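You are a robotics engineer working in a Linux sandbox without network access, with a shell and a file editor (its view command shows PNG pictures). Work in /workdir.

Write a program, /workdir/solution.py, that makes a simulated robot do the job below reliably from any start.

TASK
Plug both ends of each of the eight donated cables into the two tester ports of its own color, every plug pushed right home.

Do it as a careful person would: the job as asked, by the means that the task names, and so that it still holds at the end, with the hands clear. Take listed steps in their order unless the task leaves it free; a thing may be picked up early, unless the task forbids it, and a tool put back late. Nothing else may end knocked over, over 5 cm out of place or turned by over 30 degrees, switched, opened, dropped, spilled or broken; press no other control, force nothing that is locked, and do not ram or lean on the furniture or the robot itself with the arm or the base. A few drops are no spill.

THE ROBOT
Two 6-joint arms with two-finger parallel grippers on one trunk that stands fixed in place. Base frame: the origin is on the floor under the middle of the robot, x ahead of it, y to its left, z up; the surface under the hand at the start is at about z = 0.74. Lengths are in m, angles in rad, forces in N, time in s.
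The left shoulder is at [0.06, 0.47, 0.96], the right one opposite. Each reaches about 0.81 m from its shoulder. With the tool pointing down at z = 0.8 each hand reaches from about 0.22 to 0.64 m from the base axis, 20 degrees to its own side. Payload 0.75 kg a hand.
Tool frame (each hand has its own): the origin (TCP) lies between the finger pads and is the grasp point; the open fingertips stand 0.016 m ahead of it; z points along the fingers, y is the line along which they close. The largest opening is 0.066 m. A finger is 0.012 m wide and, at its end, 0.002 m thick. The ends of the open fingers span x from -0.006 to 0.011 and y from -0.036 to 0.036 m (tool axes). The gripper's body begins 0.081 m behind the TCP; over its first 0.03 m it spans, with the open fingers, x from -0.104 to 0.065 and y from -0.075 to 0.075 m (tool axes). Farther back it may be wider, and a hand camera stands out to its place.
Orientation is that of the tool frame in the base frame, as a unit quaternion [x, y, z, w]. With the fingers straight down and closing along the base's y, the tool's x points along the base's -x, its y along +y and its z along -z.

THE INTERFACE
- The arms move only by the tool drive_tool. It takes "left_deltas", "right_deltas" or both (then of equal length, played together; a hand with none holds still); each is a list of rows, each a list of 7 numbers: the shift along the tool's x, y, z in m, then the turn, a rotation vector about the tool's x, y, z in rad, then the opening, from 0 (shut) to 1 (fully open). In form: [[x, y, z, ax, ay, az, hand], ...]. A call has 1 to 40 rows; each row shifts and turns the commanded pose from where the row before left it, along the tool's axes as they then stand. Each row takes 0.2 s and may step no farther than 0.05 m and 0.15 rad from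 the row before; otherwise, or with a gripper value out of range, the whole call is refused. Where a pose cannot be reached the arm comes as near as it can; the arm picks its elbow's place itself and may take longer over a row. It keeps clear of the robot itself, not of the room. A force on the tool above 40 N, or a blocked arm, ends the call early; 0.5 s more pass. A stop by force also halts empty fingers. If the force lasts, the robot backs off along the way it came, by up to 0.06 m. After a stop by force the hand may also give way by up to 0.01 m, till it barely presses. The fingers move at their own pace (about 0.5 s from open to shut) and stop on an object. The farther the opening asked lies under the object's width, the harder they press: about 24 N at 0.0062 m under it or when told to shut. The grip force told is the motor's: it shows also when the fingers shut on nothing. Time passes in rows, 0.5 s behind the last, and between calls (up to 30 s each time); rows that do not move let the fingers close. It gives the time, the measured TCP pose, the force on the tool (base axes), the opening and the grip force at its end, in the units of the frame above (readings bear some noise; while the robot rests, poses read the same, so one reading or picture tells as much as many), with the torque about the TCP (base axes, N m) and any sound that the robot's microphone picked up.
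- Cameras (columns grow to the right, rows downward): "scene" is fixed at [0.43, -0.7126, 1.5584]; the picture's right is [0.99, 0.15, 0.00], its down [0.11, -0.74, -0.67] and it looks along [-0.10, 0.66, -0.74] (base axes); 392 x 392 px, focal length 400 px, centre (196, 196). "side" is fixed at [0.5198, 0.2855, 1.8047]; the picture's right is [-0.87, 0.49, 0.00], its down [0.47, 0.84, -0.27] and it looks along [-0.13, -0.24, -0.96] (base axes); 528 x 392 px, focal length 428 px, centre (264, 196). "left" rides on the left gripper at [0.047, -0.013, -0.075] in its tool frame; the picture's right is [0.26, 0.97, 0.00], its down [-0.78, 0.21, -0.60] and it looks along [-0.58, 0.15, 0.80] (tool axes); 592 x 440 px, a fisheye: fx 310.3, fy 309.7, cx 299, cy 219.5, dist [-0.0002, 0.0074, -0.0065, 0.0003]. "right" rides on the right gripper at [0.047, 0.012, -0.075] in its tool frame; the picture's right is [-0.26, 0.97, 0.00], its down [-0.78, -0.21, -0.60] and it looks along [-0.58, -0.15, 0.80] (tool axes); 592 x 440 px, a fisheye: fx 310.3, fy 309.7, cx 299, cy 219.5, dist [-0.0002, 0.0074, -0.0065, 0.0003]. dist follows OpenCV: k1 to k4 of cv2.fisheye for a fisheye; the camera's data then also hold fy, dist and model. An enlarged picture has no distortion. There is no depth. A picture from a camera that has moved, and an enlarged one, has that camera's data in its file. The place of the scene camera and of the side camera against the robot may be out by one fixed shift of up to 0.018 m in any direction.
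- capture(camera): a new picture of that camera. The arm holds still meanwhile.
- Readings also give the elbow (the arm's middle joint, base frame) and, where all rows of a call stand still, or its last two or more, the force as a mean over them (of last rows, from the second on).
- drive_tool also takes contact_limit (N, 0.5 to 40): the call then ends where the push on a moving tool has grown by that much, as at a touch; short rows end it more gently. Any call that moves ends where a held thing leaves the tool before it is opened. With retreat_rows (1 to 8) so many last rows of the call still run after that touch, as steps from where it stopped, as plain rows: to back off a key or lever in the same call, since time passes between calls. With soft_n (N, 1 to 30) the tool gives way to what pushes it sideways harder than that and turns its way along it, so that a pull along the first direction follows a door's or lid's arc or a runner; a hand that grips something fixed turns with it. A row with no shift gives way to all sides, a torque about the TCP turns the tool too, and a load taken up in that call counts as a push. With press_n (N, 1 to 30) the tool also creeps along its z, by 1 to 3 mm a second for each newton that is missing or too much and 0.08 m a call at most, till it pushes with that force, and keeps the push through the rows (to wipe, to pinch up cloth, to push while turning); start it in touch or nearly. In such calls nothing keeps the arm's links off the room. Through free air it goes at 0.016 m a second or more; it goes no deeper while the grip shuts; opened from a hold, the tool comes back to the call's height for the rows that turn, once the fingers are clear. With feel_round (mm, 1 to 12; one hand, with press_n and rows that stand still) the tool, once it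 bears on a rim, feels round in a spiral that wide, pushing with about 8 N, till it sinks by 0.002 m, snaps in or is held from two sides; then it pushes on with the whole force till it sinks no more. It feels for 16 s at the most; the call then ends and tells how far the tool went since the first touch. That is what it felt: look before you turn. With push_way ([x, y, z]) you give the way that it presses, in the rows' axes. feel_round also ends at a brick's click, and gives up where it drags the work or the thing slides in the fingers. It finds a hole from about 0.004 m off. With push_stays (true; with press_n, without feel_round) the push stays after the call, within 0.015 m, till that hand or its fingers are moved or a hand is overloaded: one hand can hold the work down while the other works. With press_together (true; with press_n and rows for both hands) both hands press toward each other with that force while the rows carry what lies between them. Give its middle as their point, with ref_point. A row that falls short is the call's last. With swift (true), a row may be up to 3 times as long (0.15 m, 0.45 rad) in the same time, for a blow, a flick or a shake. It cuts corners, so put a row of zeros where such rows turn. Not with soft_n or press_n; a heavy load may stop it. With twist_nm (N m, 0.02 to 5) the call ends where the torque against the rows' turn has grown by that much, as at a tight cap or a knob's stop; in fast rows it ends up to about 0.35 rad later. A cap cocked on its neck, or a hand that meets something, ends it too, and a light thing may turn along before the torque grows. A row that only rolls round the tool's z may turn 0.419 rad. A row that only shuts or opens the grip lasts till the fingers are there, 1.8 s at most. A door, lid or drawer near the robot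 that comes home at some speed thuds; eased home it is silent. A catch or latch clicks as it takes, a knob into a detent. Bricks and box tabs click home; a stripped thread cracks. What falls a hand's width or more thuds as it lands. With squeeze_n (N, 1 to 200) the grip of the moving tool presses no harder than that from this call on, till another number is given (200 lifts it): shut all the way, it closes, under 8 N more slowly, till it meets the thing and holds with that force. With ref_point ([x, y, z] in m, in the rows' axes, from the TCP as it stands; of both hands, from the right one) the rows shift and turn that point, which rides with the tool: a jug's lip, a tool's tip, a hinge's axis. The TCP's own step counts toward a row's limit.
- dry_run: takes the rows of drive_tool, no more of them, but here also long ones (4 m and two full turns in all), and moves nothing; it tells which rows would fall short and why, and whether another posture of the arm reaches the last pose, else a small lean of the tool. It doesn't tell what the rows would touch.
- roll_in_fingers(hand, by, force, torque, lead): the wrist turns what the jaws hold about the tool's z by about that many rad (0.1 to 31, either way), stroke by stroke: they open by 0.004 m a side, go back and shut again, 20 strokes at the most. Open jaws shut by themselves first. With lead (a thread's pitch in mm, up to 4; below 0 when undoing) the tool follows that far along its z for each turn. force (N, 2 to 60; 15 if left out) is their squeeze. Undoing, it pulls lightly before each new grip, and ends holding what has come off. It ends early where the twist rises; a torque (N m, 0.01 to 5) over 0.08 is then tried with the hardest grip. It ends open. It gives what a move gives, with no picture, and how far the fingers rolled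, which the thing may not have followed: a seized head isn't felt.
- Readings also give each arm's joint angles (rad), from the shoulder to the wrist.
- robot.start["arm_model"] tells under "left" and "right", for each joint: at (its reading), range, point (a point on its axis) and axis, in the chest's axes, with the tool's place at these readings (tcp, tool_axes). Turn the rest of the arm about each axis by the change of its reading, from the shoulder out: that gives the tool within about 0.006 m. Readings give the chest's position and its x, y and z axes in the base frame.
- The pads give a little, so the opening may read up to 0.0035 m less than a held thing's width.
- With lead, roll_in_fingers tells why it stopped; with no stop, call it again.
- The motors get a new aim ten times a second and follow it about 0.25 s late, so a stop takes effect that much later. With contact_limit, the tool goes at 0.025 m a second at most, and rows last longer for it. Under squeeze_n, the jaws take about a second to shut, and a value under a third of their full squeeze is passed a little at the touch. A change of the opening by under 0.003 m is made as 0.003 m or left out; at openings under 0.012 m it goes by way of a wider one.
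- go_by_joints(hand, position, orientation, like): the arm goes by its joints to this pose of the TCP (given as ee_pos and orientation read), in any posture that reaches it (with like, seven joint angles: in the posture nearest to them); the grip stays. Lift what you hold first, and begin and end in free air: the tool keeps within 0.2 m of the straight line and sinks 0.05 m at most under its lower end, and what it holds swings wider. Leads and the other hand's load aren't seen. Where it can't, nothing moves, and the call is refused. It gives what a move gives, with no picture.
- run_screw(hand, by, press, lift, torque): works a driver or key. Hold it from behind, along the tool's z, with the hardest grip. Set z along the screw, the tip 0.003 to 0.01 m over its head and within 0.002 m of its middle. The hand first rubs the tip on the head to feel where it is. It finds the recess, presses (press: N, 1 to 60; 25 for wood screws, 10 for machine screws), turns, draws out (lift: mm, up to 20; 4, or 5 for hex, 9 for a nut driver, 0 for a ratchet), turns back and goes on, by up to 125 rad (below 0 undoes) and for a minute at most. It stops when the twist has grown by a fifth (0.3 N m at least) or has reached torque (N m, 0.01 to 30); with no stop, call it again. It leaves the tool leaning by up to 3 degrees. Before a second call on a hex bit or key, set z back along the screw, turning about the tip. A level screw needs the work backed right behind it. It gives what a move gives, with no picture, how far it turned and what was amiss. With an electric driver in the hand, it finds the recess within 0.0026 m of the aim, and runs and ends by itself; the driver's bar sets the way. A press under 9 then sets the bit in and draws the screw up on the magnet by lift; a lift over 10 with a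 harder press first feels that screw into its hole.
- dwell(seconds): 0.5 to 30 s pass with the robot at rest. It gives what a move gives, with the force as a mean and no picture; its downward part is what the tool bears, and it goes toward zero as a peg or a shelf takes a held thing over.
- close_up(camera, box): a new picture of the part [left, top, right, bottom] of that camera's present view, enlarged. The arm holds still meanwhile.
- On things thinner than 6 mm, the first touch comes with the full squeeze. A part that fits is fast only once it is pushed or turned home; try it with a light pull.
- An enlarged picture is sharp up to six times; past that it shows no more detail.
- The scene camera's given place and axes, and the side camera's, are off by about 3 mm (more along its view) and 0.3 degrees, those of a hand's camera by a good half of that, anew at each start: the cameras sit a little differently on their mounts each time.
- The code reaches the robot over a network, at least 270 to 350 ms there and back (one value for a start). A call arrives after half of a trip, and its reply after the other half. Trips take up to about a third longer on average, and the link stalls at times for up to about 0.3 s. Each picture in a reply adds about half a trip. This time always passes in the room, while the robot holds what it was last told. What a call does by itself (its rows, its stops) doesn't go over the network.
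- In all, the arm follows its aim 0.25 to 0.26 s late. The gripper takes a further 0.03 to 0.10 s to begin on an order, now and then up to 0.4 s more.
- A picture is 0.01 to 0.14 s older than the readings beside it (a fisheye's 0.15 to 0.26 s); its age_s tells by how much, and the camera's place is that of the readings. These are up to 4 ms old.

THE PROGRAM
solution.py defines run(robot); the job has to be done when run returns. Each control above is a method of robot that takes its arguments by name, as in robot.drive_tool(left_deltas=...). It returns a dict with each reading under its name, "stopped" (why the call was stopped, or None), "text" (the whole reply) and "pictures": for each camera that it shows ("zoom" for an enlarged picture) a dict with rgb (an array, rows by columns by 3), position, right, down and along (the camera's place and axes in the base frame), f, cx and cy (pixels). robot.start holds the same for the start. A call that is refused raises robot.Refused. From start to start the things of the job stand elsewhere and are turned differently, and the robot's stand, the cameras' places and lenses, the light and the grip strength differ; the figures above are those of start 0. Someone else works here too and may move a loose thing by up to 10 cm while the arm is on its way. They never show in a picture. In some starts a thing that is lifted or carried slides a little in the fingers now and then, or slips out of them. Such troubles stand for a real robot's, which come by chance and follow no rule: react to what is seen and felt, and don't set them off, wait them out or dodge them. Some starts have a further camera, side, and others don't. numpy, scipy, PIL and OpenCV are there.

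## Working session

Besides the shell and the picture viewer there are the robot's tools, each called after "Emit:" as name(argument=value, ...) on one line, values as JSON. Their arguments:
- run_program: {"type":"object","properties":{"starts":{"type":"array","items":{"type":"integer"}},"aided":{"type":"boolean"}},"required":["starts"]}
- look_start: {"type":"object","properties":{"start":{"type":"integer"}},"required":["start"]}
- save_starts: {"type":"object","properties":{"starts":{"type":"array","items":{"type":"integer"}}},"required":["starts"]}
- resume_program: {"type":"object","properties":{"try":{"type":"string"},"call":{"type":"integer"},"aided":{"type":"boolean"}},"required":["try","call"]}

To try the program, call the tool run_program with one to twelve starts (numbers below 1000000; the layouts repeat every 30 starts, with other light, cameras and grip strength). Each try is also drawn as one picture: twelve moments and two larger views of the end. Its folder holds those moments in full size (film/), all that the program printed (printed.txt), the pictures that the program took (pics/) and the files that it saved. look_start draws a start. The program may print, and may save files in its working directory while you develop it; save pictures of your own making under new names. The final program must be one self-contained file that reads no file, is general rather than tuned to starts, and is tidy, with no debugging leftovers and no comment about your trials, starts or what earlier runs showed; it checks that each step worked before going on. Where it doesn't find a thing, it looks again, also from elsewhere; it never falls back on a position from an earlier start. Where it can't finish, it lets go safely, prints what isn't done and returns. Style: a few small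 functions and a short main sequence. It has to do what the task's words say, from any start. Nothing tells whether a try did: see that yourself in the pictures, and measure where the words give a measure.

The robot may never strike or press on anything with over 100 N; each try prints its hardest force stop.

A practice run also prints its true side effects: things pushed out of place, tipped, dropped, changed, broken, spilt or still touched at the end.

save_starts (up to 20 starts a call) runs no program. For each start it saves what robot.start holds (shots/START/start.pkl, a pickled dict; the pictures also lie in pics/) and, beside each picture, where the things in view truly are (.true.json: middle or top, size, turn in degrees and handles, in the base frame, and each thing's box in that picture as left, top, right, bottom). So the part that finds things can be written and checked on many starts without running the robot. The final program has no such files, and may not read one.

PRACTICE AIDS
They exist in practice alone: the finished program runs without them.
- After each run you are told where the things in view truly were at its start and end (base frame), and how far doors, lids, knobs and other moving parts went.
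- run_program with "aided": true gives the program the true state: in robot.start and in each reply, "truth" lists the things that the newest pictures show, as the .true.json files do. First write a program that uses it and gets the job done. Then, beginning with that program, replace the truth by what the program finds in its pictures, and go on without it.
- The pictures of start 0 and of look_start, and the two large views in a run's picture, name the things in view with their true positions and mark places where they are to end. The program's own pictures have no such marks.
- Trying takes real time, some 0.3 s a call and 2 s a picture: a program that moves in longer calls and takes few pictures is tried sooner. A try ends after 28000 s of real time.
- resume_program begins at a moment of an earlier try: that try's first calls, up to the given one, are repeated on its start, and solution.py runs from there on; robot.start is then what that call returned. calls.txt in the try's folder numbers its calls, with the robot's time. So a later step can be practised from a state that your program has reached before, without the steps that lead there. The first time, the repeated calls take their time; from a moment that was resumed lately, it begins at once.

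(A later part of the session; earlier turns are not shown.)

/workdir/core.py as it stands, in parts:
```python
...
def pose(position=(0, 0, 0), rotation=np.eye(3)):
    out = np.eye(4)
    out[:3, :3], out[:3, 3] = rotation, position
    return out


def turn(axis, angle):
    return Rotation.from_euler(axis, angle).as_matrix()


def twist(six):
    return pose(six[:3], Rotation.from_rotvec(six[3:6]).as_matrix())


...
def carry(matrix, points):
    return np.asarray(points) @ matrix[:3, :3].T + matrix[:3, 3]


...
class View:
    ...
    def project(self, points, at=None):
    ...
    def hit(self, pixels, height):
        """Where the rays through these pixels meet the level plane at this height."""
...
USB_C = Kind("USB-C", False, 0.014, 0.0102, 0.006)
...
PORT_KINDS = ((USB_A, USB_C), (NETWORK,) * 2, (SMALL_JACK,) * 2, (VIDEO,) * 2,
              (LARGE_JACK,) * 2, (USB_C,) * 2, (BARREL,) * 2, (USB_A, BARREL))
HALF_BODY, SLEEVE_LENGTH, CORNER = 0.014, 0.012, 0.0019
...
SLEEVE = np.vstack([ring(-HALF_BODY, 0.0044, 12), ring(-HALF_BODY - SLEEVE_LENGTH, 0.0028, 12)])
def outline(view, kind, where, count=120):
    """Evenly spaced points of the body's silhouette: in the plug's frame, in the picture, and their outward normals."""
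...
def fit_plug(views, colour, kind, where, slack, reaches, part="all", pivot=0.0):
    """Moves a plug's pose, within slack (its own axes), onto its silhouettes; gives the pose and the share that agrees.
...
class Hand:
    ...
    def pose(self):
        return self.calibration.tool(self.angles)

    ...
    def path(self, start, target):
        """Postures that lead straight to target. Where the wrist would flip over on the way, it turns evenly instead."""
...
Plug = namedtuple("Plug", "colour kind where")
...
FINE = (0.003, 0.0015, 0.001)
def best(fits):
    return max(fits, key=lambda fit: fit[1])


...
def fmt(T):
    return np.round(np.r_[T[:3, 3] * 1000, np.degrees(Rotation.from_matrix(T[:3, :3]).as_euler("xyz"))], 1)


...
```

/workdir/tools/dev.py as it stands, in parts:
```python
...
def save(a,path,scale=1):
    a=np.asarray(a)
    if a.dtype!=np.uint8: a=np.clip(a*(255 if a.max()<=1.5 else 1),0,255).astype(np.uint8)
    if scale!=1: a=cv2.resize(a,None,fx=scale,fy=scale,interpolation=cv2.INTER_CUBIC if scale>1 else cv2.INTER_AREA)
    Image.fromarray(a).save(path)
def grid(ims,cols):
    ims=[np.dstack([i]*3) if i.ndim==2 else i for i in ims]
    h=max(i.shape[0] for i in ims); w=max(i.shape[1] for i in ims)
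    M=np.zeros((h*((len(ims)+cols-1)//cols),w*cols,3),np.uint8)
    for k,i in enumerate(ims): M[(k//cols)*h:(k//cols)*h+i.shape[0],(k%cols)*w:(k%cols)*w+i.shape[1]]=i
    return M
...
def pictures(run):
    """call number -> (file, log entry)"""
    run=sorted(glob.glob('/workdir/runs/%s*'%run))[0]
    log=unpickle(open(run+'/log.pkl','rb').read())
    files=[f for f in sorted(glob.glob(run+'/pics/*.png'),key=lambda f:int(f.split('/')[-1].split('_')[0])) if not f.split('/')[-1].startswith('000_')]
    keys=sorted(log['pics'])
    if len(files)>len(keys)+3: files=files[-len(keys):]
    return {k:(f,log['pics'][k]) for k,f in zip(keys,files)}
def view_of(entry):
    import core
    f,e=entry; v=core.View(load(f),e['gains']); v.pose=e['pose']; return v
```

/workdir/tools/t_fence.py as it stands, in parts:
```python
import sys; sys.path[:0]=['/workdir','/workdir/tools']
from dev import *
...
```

View /workdir/v/a.png

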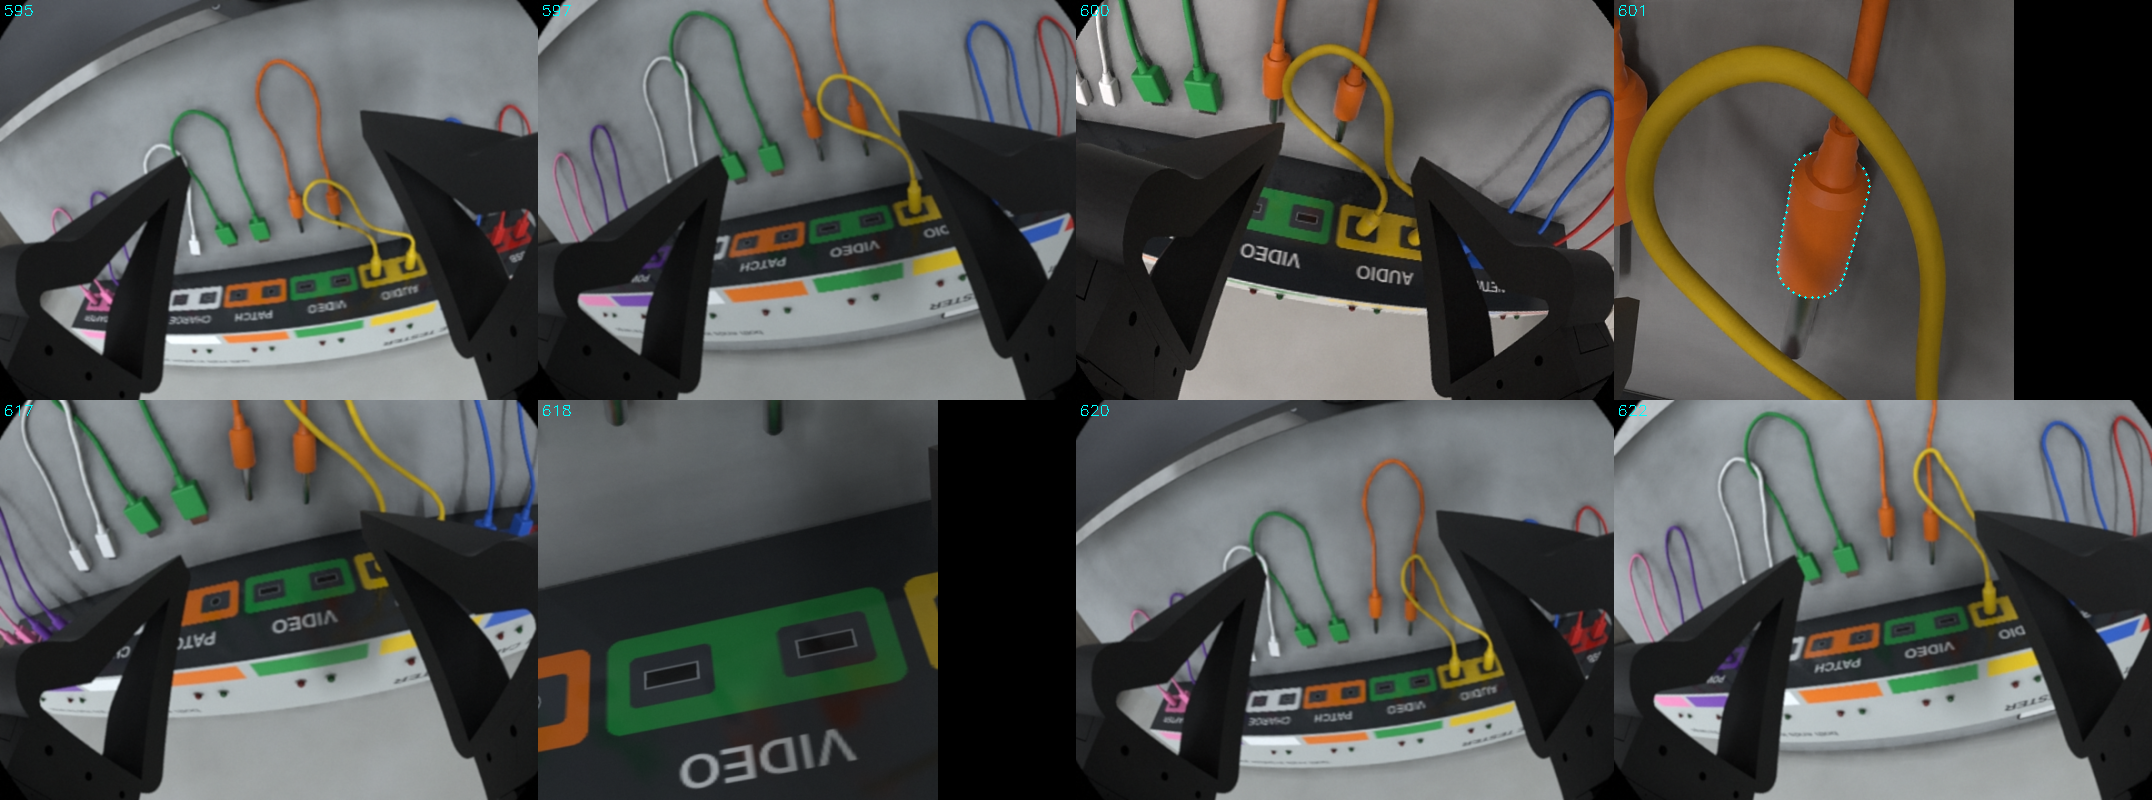

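```bash
cd /workdir && sed -n 60,113p src/c_plug.py; cat > /tmp/t25.py <<'E'
import sys; sys.path[:0]=['/workdir','/workdir/tools']
from dev import *
from core import *
import core, zlib, time
ims=[]
def steep(zoom,plug):
    fits=[]
    for kind in dict.fromkeys(PORT_KINDS[plug.colour]):
        for yaw in np.arange(8)*np.pi/4:
            for pitch in (0.6,1.1):
                for roll in ((0,) if kind.round else (0,1.57)):
                    height=(HALF_BODY+kind.tip)*np.sin(pitch)+0.002
                    start=pose(zoom.hit(zoom.project(plug.where[:3,3]),height),turn("z",yaw)@turn("y",pitch)@turn("x",roll))
                    where,share=fit_plug([zoom],plug.colour,kind,start,[0.005,0.005,0.003,0.5,0.3,0.3],(0.005,*FINE))
                    fits.append((share,where,kind,yaw,pitch,roll))
    fits.sort(key=lambda f:-f[0]); return fits
for run,lo,hi in (('034_start159',868,990),('034_start194',813,902),('034_start156',811,827),('034_start194',1107,1117)):
    P=pictures(run)
    for k,(f,e) in P.items():
        if lo<k<=hi and e['kind']=='look_at' and abs(e['args'][1]-0.036)<1e-6:
            z=view_of(P[k]); plug=Plug(5,USB_C,pose(e['args'][0])); t=time.time()
            F=steep(z,plug); print(run,k,'%.1fs'%(time.time()-t))
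            for s,w,kind,*a in F[:4]: print('   %.2f'%s,fmt(w),np.round(a,1),'tip z %.1f'%(1000*carry(w,[HALF_BODY+kind.tip,0,0])[2]))
            im=(np.clip(z.rgb,0,1)*255).astype(np.uint8).copy()
            for p in z.project(carry(F[0][1],np.vstack([outline(z,USB_C,F[0][1])[0],SLEEVE]))): cv2.circle(im,tuple(int(v) for v in p),1,(0,255,255),-1)
            cv2.putText(im,'%d %.2f'%(k,F[0][0]),(3,20),0,0.7,(255,255,0),2); ims.append(cv2.resize(im,(330,330)))
save(grid(ims,5),'v/a.png')
E
python3 /tmp/t25.py
```

```text
    pure = cv2.cvtColor(np.float32([[[HUES[colour], 1, 1]]]), cv2.COLOR_HSV2RGB)[0, 0]
    axis = unit(pure - pure.mean())
    chroma = rgb - rgb.mean(-1, keepdims=True)
    along = chroma @ axis
    return along - 2 * np.maximum(abs(chroma @ np.cross(axis, unit(np.ones(3)))) - 0.15 * along, 0)


def match_outline(view, colour, kind, where, reach, part):
    """Finds the body's real edge within reach (m) of each silhouette point of that part: all, ends or rear."""
    points, pixels, normals = outline(view, kind, where)
    if part != "all":
        across = unit(view.project(carry(where, points + (0, 1e-4, 0))) - pixels)
        clear = (points[:, 0] < -0.009) | (abs(np.sum(across * normals, axis=1)) < 0.5 if part == "ends" else points[:, 0] < -0.004)
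        points, pixels, normals = points[clear], pixels[clear], normals[clear]
    if not len(points):
        return points, pixels, normals
    per_metre = view.focal[0] / np.linalg.norm(where[:3, 3] - view.pose[:3, 3])
    pace = max(0.5, per_metre * reach / 25)
    reach, width = max(reach * per_metre, 2), int(np.clip(2.5 / pace, 2, 4))
    offsets = np.arange(-reach - (width + 2) * pace, reach + (width + 2.5) * pace, pace)
    signal = colour_signal(view.sample(pixels[:, None] + normals[:, None] * offsets[:, None]), colour)
    strength, place = find_steps(ndimage.gaussian_filter1d(signal, 0.7 / pace, axis=1), width)
    level = np.percentile(signal[:, 0], 70)
    if colour != WHITE:
        strength *= np.roll(signal, -2 * width, 1) < 0.6 * np.roll(signal, 2 * width, 1)
    best, rows = np.argmax(strength * (1 - 0.4 * abs(offsets) / reach), axis=1), np.arange(len(points))
    found = strength[rows, best] > max(0.025, (0.05 if colour == WHITE else 0.15) * level)
    shift = offsets[0] + pace * place[rows, best]
    return points[found], (pixels + normals * shift[:, None])[found], normals[found]


def fit_plug(views, colour, kind, where, slack, reaches, part="all", pivot=0.0):
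    """Moves a plug's pose, within slack (its own axes), onto its silhouettes; gives the pose and the share that agrees.

    It turns about the point at pivot on its axis. A seventh unknown lets the silhouette swell or shrink a little,
    as it does with light and blur.
    """
    step, share, hinge = np.zeros(7), 0.0, pose(pivot * np.eye(3)[0])
    scales = [view.focal[0] / distance(where, view.pose) for view in views]

    def moved(x):
        return where @ hinge @ twist(x) @ inverse(hinge)

    def residuals(x):
        return np.hstack([np.sum((view.project(carry(moved(x), points)) - pixels) * normals, axis=1) / scale + x[6]
                          for view, scale, (points, pixels, normals) in zip(views, scales, edges)])

    for reach in reaches:
        edges = [match_outline(view, colour, kind, moved(step), reach, part) for view in views]
        if sum(len(points) for points, _, _ in edges) < 12:
            return where, 0.0
        step, _ = robust_fit(residuals, spread(slack, 5e-5), max(0.2 * reach, 0.7 / min(scales)), step)
        share = np.sum(abs(residuals(step)) < max(0.0003, 0.8 / min(scales))) / 120 / len(views)
    return moved(step), share
034_start159 875 0.4s
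   0.49 [ -67.1 -113.8   18.   -11.9   40.5   96.5] [1.6 0.6 0. ] tip z 5.0
   0.47 [ -71.4 -118.8   25.    16.5   60.7   61.8] [0.8 1.1 0. ] tip z 7.5
   0.44 [ -63.9 -113.    15.    15.8   42.    15.9] [0.  0.6 0. ] tip z 1.6
   0.41 [ -70.9 -118.6   24.8   29.3   48.3   34. ] [0.  1.1 0. ] tip z 9.9
034_start159 888 0.3s
   0.47 [ -41.2 -179.3   21.5  120.1   38.    31. ] [0.  0.6 1.6] tip z 9.1
   0.47 [ -47.8 -183.6   28.4  123.5   34.9   29.9] [0.8 0.6 1.6] tip z 16.9
   0.43 [ -41.2 -174.4   15.3  -45.2   24.3   21. ] [0.8 0.6 0. ] tip z 7.0
   0.43 [ -50.6 -183.3   26.5   20.9   63.8  125.1] [3.9 1.1 1.6] tip z 8.5
034_start159 939 0.1s
   0.00 [ -83.8 -230.5   13.3    0.    34.4    0. ] [0.  0.6 0. ] tip z 2.0
   0.00 [ -83.8 -230.5   13.3   90.    34.4    0. ] [0.  0.6 1.6] tip z 2.0
   0.00 [ -87.7 -230.5   19.8    0.    63.     0. ] [0.  1.1 0. ] tip z 2.0
   0.00 [ -87.7 -230.5   19.8   90.    63.    -0. ] [0.  1.1 1.6] tip z 2.0
034_start159 971 0.4s
   0.38 [ -56.2 -168.9   19.   126.7   20.5  -98.5] [4.7 0.6 1.6] tip z 12.0
   0.38 [ -54.6 -168.3   17.3   49.7   19.2   51.7] [0.8 0.6 0. ] tip z 10.8
   0.36 [ -54.2 -166.2   18.1   53.    20.4   51.8] [0.8 0.6 1.6] tip z 11.1
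   0.36 [ -56.8 -166.5   21.4  -32.1   45.6  -65.3] [5.5 1.1 0. ] tip z 7.1
034_start194 820 0.4s
   0.47 [ -71.9 -112.    16.8   -5.6   50.1  103.3] [2.4 1.1 0. ] tip z 1.4
   0.44 [ -70.1 -118.5   27.4 -173.5   68.7  122.5] [0.8 1.1 1.6] tip z 8.8
   0.40 [ -68.2 -120.7   30.5  148.1   74.8  130. ] [1.6 1.1 1.6] tip z 11.2
   0.37 [ -66.9 -116.3   26.7   72.6   49.9  146.4] [2.4 1.1 1.6] tip z 11.4
034_start194 827 0.4s
   0.41 [ -54.3 -213.7   39.9  -30.8   57.   -31.4] [0.  1.1 0. ] tip z 23.1
   0.37 [ -60.7 -218.6   16.   108.4   13.9 -179.2] [3.1 0.6 1.6] tip z 11.2
   0.37 [ -54.4 -212.    45.1   26.8   49.3 -162.4] [3.1 1.1 0. ] tip z 29.9
   0.37 [ -53.4 -215.5   35.6  -13.    45.4  -21.6] [5.5 1.1 0. ] tip z 21.3
034_start194 834 0.4s
   0.36 [ -48.6 -184.1   29.3  141.8   57.3  149.6] [1.6 1.1 1.6] tip z 12.4
   0.36 [ -45.7 -183.3   27.4  -32.    48.7  159.2] [3.1 1.1 0. ] tip z 12.4
   0.33 [ -48.4 -181.5   24.4  103.2   49.5  159.2] [2.4 1.1 1.6] tip z 9.2
   0.32 [ -46.6 -183.5   28.6  108.3   69.2  109.8] [0.8 1.1 1.6] tip z 9.9
034_start194 845 0.3s
   0.15 [ -38.2 -133.4   22.    44.4   51.6  -38.5] [0.  1.1 1.6] tip z 6.3
   0.15 [ -41.  -137.1   11.8   17.6   27.9 -158.3] [3.1 0.6 0. ] tip z 2.4
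   0.15 [ -37.2 -137.4   14.6   99.1   56.9  -71.8] [4.7 0.6 1.6] tip z -2.1
   0.14 [ -37.2 -136.5   13.5   90.    24.1  -14.1] [0.  0.6 1.6] tip z 5.3
034_start194 856 0.3s
   0.38 [ -68.2 -182.5   18.   111.7   10.7    8.6] [0.  0.6 1.6] tip z 14.2
   0.37 [ -70.9 -184.4   22.2   43.5   58.8  142.9] [1.6 1.1 0. ] tip z 5.1
   0.35 [ -71.2 -183.6   19.8   55.    49.7  155.9] [2.4 1.1 1.6] tip z 4.6
   0.35 [ -71.2 -184.    26.2  -27.5   40.   164.9] [3.1 1.1 0. ] tip z 13.3
034_start194 901 0.4s
   0.34 [-109.4 -222.    20.5   -4.1   71.9  -78.6] [5.5 1.1 0. ] tip z 1.5
   0.33 [-101.  -222.1   16.    -7.    59.9  -92.7] [4.7 0.6 0. ] tip z -1.3
   0.33 [-108.3 -220.    24.2   -4.8   61.7  -96.1] [4.7 1.1 0. ] tip z 6.6
   0.30 [-107.  -218.5   23.9   76.6   66.   -78.1] [5.5 1.1 1.6] tip z 5.6
034_start156 818 0.4s
   0.78 [ -86.1 -104.4   13.7   -3.2   37.3  106.8] [1.6 0.6 0. ] tip z 1.6
   0.47 [ -82.2 -112.7   26.2   85.9   63.7   97.5] [1.6 1.1 1.6] tip z 8.2
   0.47 [ -83.6 -112.7   24.5 -174.7   75.3  122.5] [5.5 1.1 0. ] tip z 5.1
   0.47 [ -85.4 -106.6   12.8   14.7   68.4  111.5] [1.6 1.1 0. ] tip z -5.8
034_start194 1117 0.4s
   0.53 [ -72.1 -111.9   16.8   -6.8   48.6  102.2] [2.4 1.1 0. ] tip z 1.8
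   0.42 [ -68.5 -120.6   30.2  148.9   73.3  128. ] [1.6 1.1 1.6] tip z 11.1
   0.36 [ -67.5 -115.8   25.5   72.9   49.6  146.4] [2.4 1.1 1.6] tip z 10.2
   0.36 [ -66.6 -118.1   29.    48.    56.5  162.4] [3.1 1.1 1.6] tip z 12.4
```

View /workdir/v/a.png

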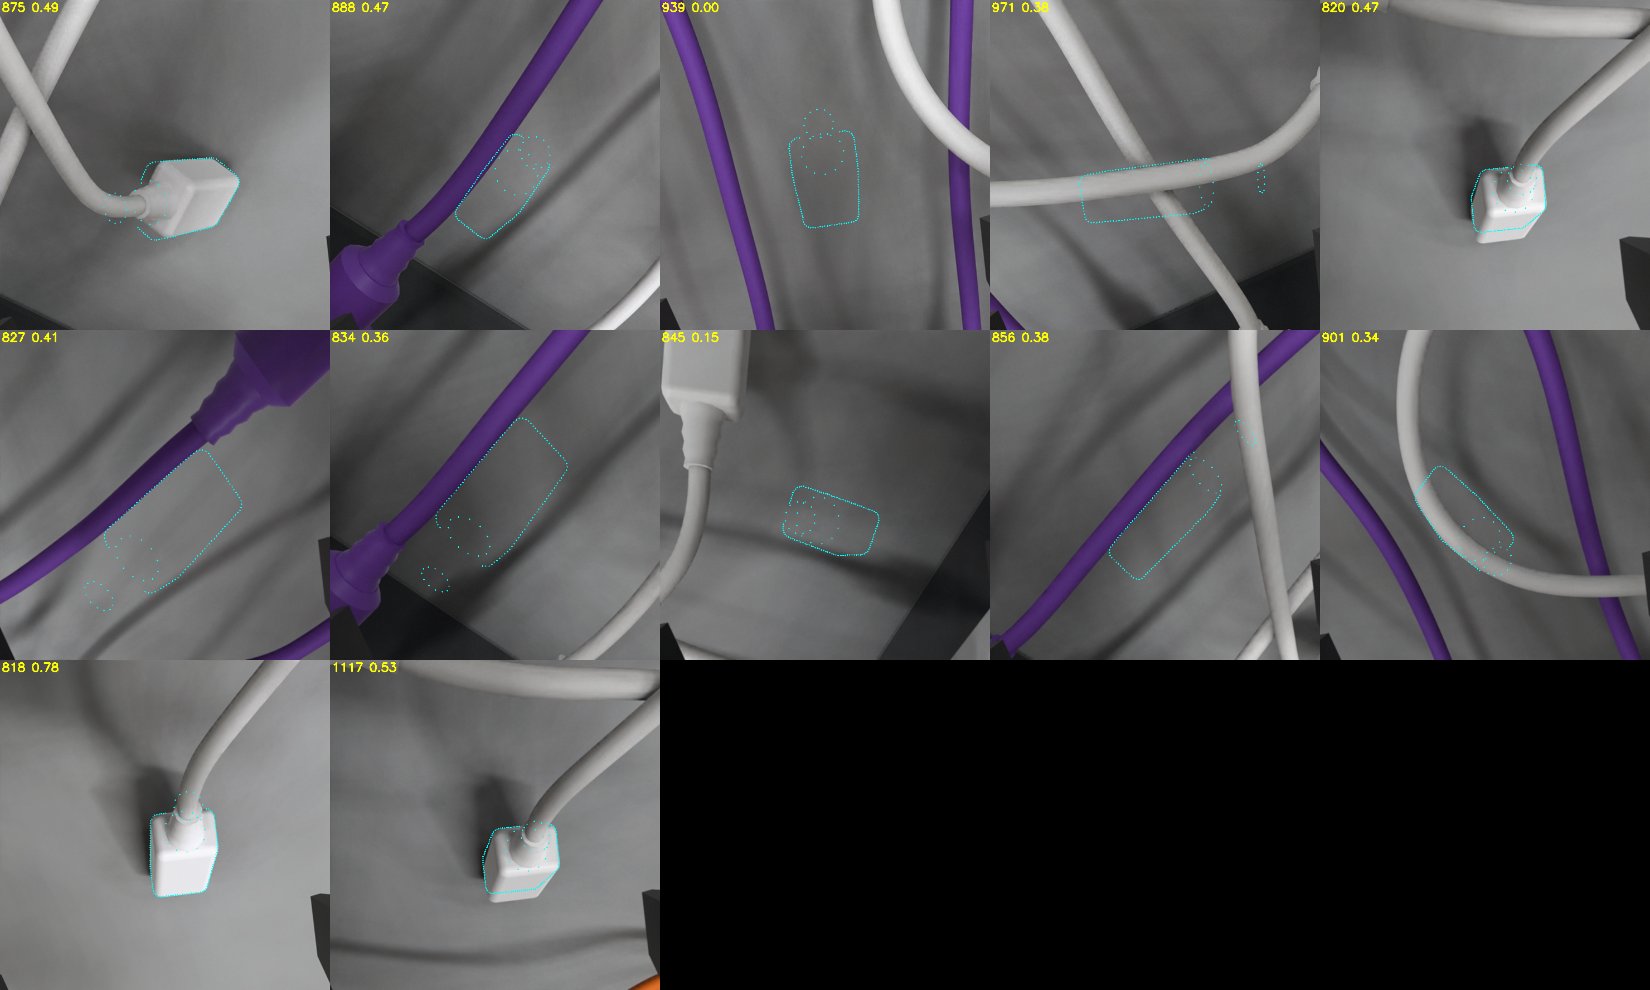

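```bash
cd /workdir && cat > /tmp/t26.py <<'E'
import sys; sys.path[:0]=['/workdir','/workdir/tools']
from dev import *
from core import *
import core, zlib, time
ims=[]
SWAYING=[0.005,0.005,0.005,0.5,0.3,0.3]
def on_tip(zoom,plug):
    def fit(kind, point, rotation):
        height=0.002+(HALF_BODY+kind.tip)*max(-rotation[2,0],0.15)
        where,share=fit_plug([zoom],plug.colour,kind,pose(zoom.hit(zoom.project(point),height),rotation),SWAYING,(0.005,*FINE))
        return Plug(plug.colour,kind,where),share
    seen,share=best(fit(kind,plug.where[:3,3],turn("ZY",(yaw,pitch))) for kind in dict.fromkeys(PORT_KINDS[plug.colour]) for yaw in np.arange(8)*np.pi/4 for pitch in (0.6,1.1))
    for _ in range(3):
        seen,share=best([(seen,share)]+[fit(seen.kind,start[:3,3],start[:3,:3]) for start in (seen.where@twist(step) for step in np.vstack([np.eye(6),-np.eye(6)])*(0.004,0.003,0.003,0.4,0.3,0.3))])
    return seen,share
for run,lo,hi in (('034_start159',868,1400),('034_start194',813,902),('034_start156',811,827),('034_start194',1107,1400)):
    P=pictures(run)
    for k,(f,e) in P.items():
        if lo<k<=hi and e['kind']=='look_at' and abs(e['args'][1]-0.036)<1e-6 and e['draw'][0][0].name=='USB-C':
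            z=view_of(P[k]); plug=Plug(5,USB_C,pose(e['args'][0])); t=time.time()
            seen,s=on_tip(z,plug); w=seen.where
            print(run,k,'%.1fs'%(time.time()-t),'   %.2f'%s,fmt(w),'tip z %.1f'%(1000*carry(w,[HALF_BODY+USB_C.tip,0,0])[2]))
            im=(np.clip(z.rgb,0,1)*255).astype(np.uint8).copy()
            for p in z.project(carry(w,np.vstack([outline(z,USB_C,w)[0],SLEEVE]))): cv2.circle(im,tuple(int(v) for v in p),1,(0,255,255),-1)
            cv2.putText(im,'%d %.2f'%(k,s),(3,20),0,0.7,(255,255,0),2); ims.append(cv2.resize(im,(250,250)))
save(grid(ims,8),'v/a.png')
E
python3 /tmp/t26.py
```

```text
034_start159 875 0.7s    0.82 [ -66.8 -111.5   15.5  -19.5   43.8   88.7] tip z 1.6
034_start159 888 0.7s    0.51 [ -47.3 -171.5    8.5   30.   -26.5 -154.9] tip z 17.5
034_start159 939 0.1s    0.00 [ -83.8 -230.5   13.3    0.    34.4    0. ] tip z 2.0
034_start159 971 0.7s    0.39 [ -50.5 -168.1   12.    51.     7.6   61. ] tip z 9.4
034_start159 1127 0.7s    0.82 [ -67.  -111.4   15.5  -19.9   43.8   88.5] tip z 1.7
034_start159 1140 0.7s    0.45 [ -42.7 -178.1   17.8   21.3   22.9   18. ] tip z 10.0
034_start159 1172 0.5s    0.17 [ -58.8 -177.2    7.8  -10.3   10.7  -81. ] tip z 4.1
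034_start159 1185 0.5s    0.17 [ -59.1 -217.3   13.5  -21.6   -2.7   95.1] tip z 14.5
034_start159 1274 0.7s    0.47 [ -71.6 -118.8   25.4   16.9   60.8   61.8] tip z 7.9
034_start159 1287 0.7s    0.51 [ -38.8 -169.4    4.1   24.5   24.9   21.1] tip z -4.3
034_start159 1300 0.5s    0.17 [ -63.2 -217.     6.4  -29.7   -3.4   95.4] tip z 7.6
034_start194 820 0.8s    0.78 [ -72.7 -110.    15.7   -7.6   42.8  101.9] tip z 2.1
034_start194 827 0.6s    0.46 [ -54.6 -213.7   41.7    2.2   12.4 -180. ] tip z 37.4
034_start194 834 0.7s    0.41 [ -55.2 -186.9   35.3  -25.5   38.4  167.7] tip z 22.9
034_start194 845 0.7s    0.18 [ -41.3 -134.8   20.5  -10.3   57.7  -99.5] tip z 3.6
034_start194 856 0.7s    0.44 [ -80.9 -181.7   20.9   15.3   40.8  162.3] tip z 7.8
034_start194 901 0.7s    0.36 [-103.8 -221.7   18.7    0.3   61.7  -86.1] tip z 1.1
034_start156 818 0.7s    0.78 [ -86.  -104.5   13.8   -2.9   37.5  106.7] tip z 1.7
034_start194 1117 0.7s    0.78 [ -72.8 -110.2   15.8   -7.6   42.8  101.9] tip z 2.2
034_start194 1124 0.7s    0.41 [ -60.7 -196.4   54.8   40.4   62.7  137.8] tip z 37.1
034_start194 1135 0.6s    0.38 [ -86.6 -232.9   19.2  -93.5   32.6  170.1] tip z 8.4
034_start194 1146 0.7s    0.36 [-107.2 -219.1   22.8    9.1   66.2  -79. ] tip z 4.5
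034_start194 1157 0.6s    0.17 [ -38.7 -132.2   20.7   56.5   55.4 -118.6] tip z 4.2
034_start194 1168 0.1s    0.00 [ -49.8 -151.7   13.3    0.    34.4    0. ] tip z 2.0
034_start194 1179 0.8s    0.46 [ -81.1 -184.1   26.3   17.1   39.7  163.8] tip z 13.5
034_start194 1277 0.8s    0.78 [ -72.7 -110.2   16.2   -7.6   42.8  102. ] tip z 2.6
034_start194 1288 0.6s    0.36 [ -55.2 -188.5   39.2  -26.7   51.1  159.8] tip z 23.7
034_start194 1299 0.4s    0.44 [ -54.7 -214.1   41.6   -0.7   14.5 -179.1] tip z 36.7
034_start194 1310 0.1s    0.00 [ -49.7 -151.8   13.3    0.    34.4    0. ] tip z 2.0
034_start194 1321 0.6s    0.37 [-105.4 -219.8   21.6   10.9   64.7  -73.4] tip z 3.5
034_start194 1332 0.6s    0.24 [ -36.2 -137.2   17.4   39.5   46.5  -39.5] tip z 2.9
034_start194 1377 0.6s    0.45 [ -80.2 -182.1   21.7   23.    34.6  166.8] tip z 10.3
034_start194 1392 0.6s    0.33 [-119.2  114.2   11.8    7.7   23.9   19.2] tip z 3.7
```

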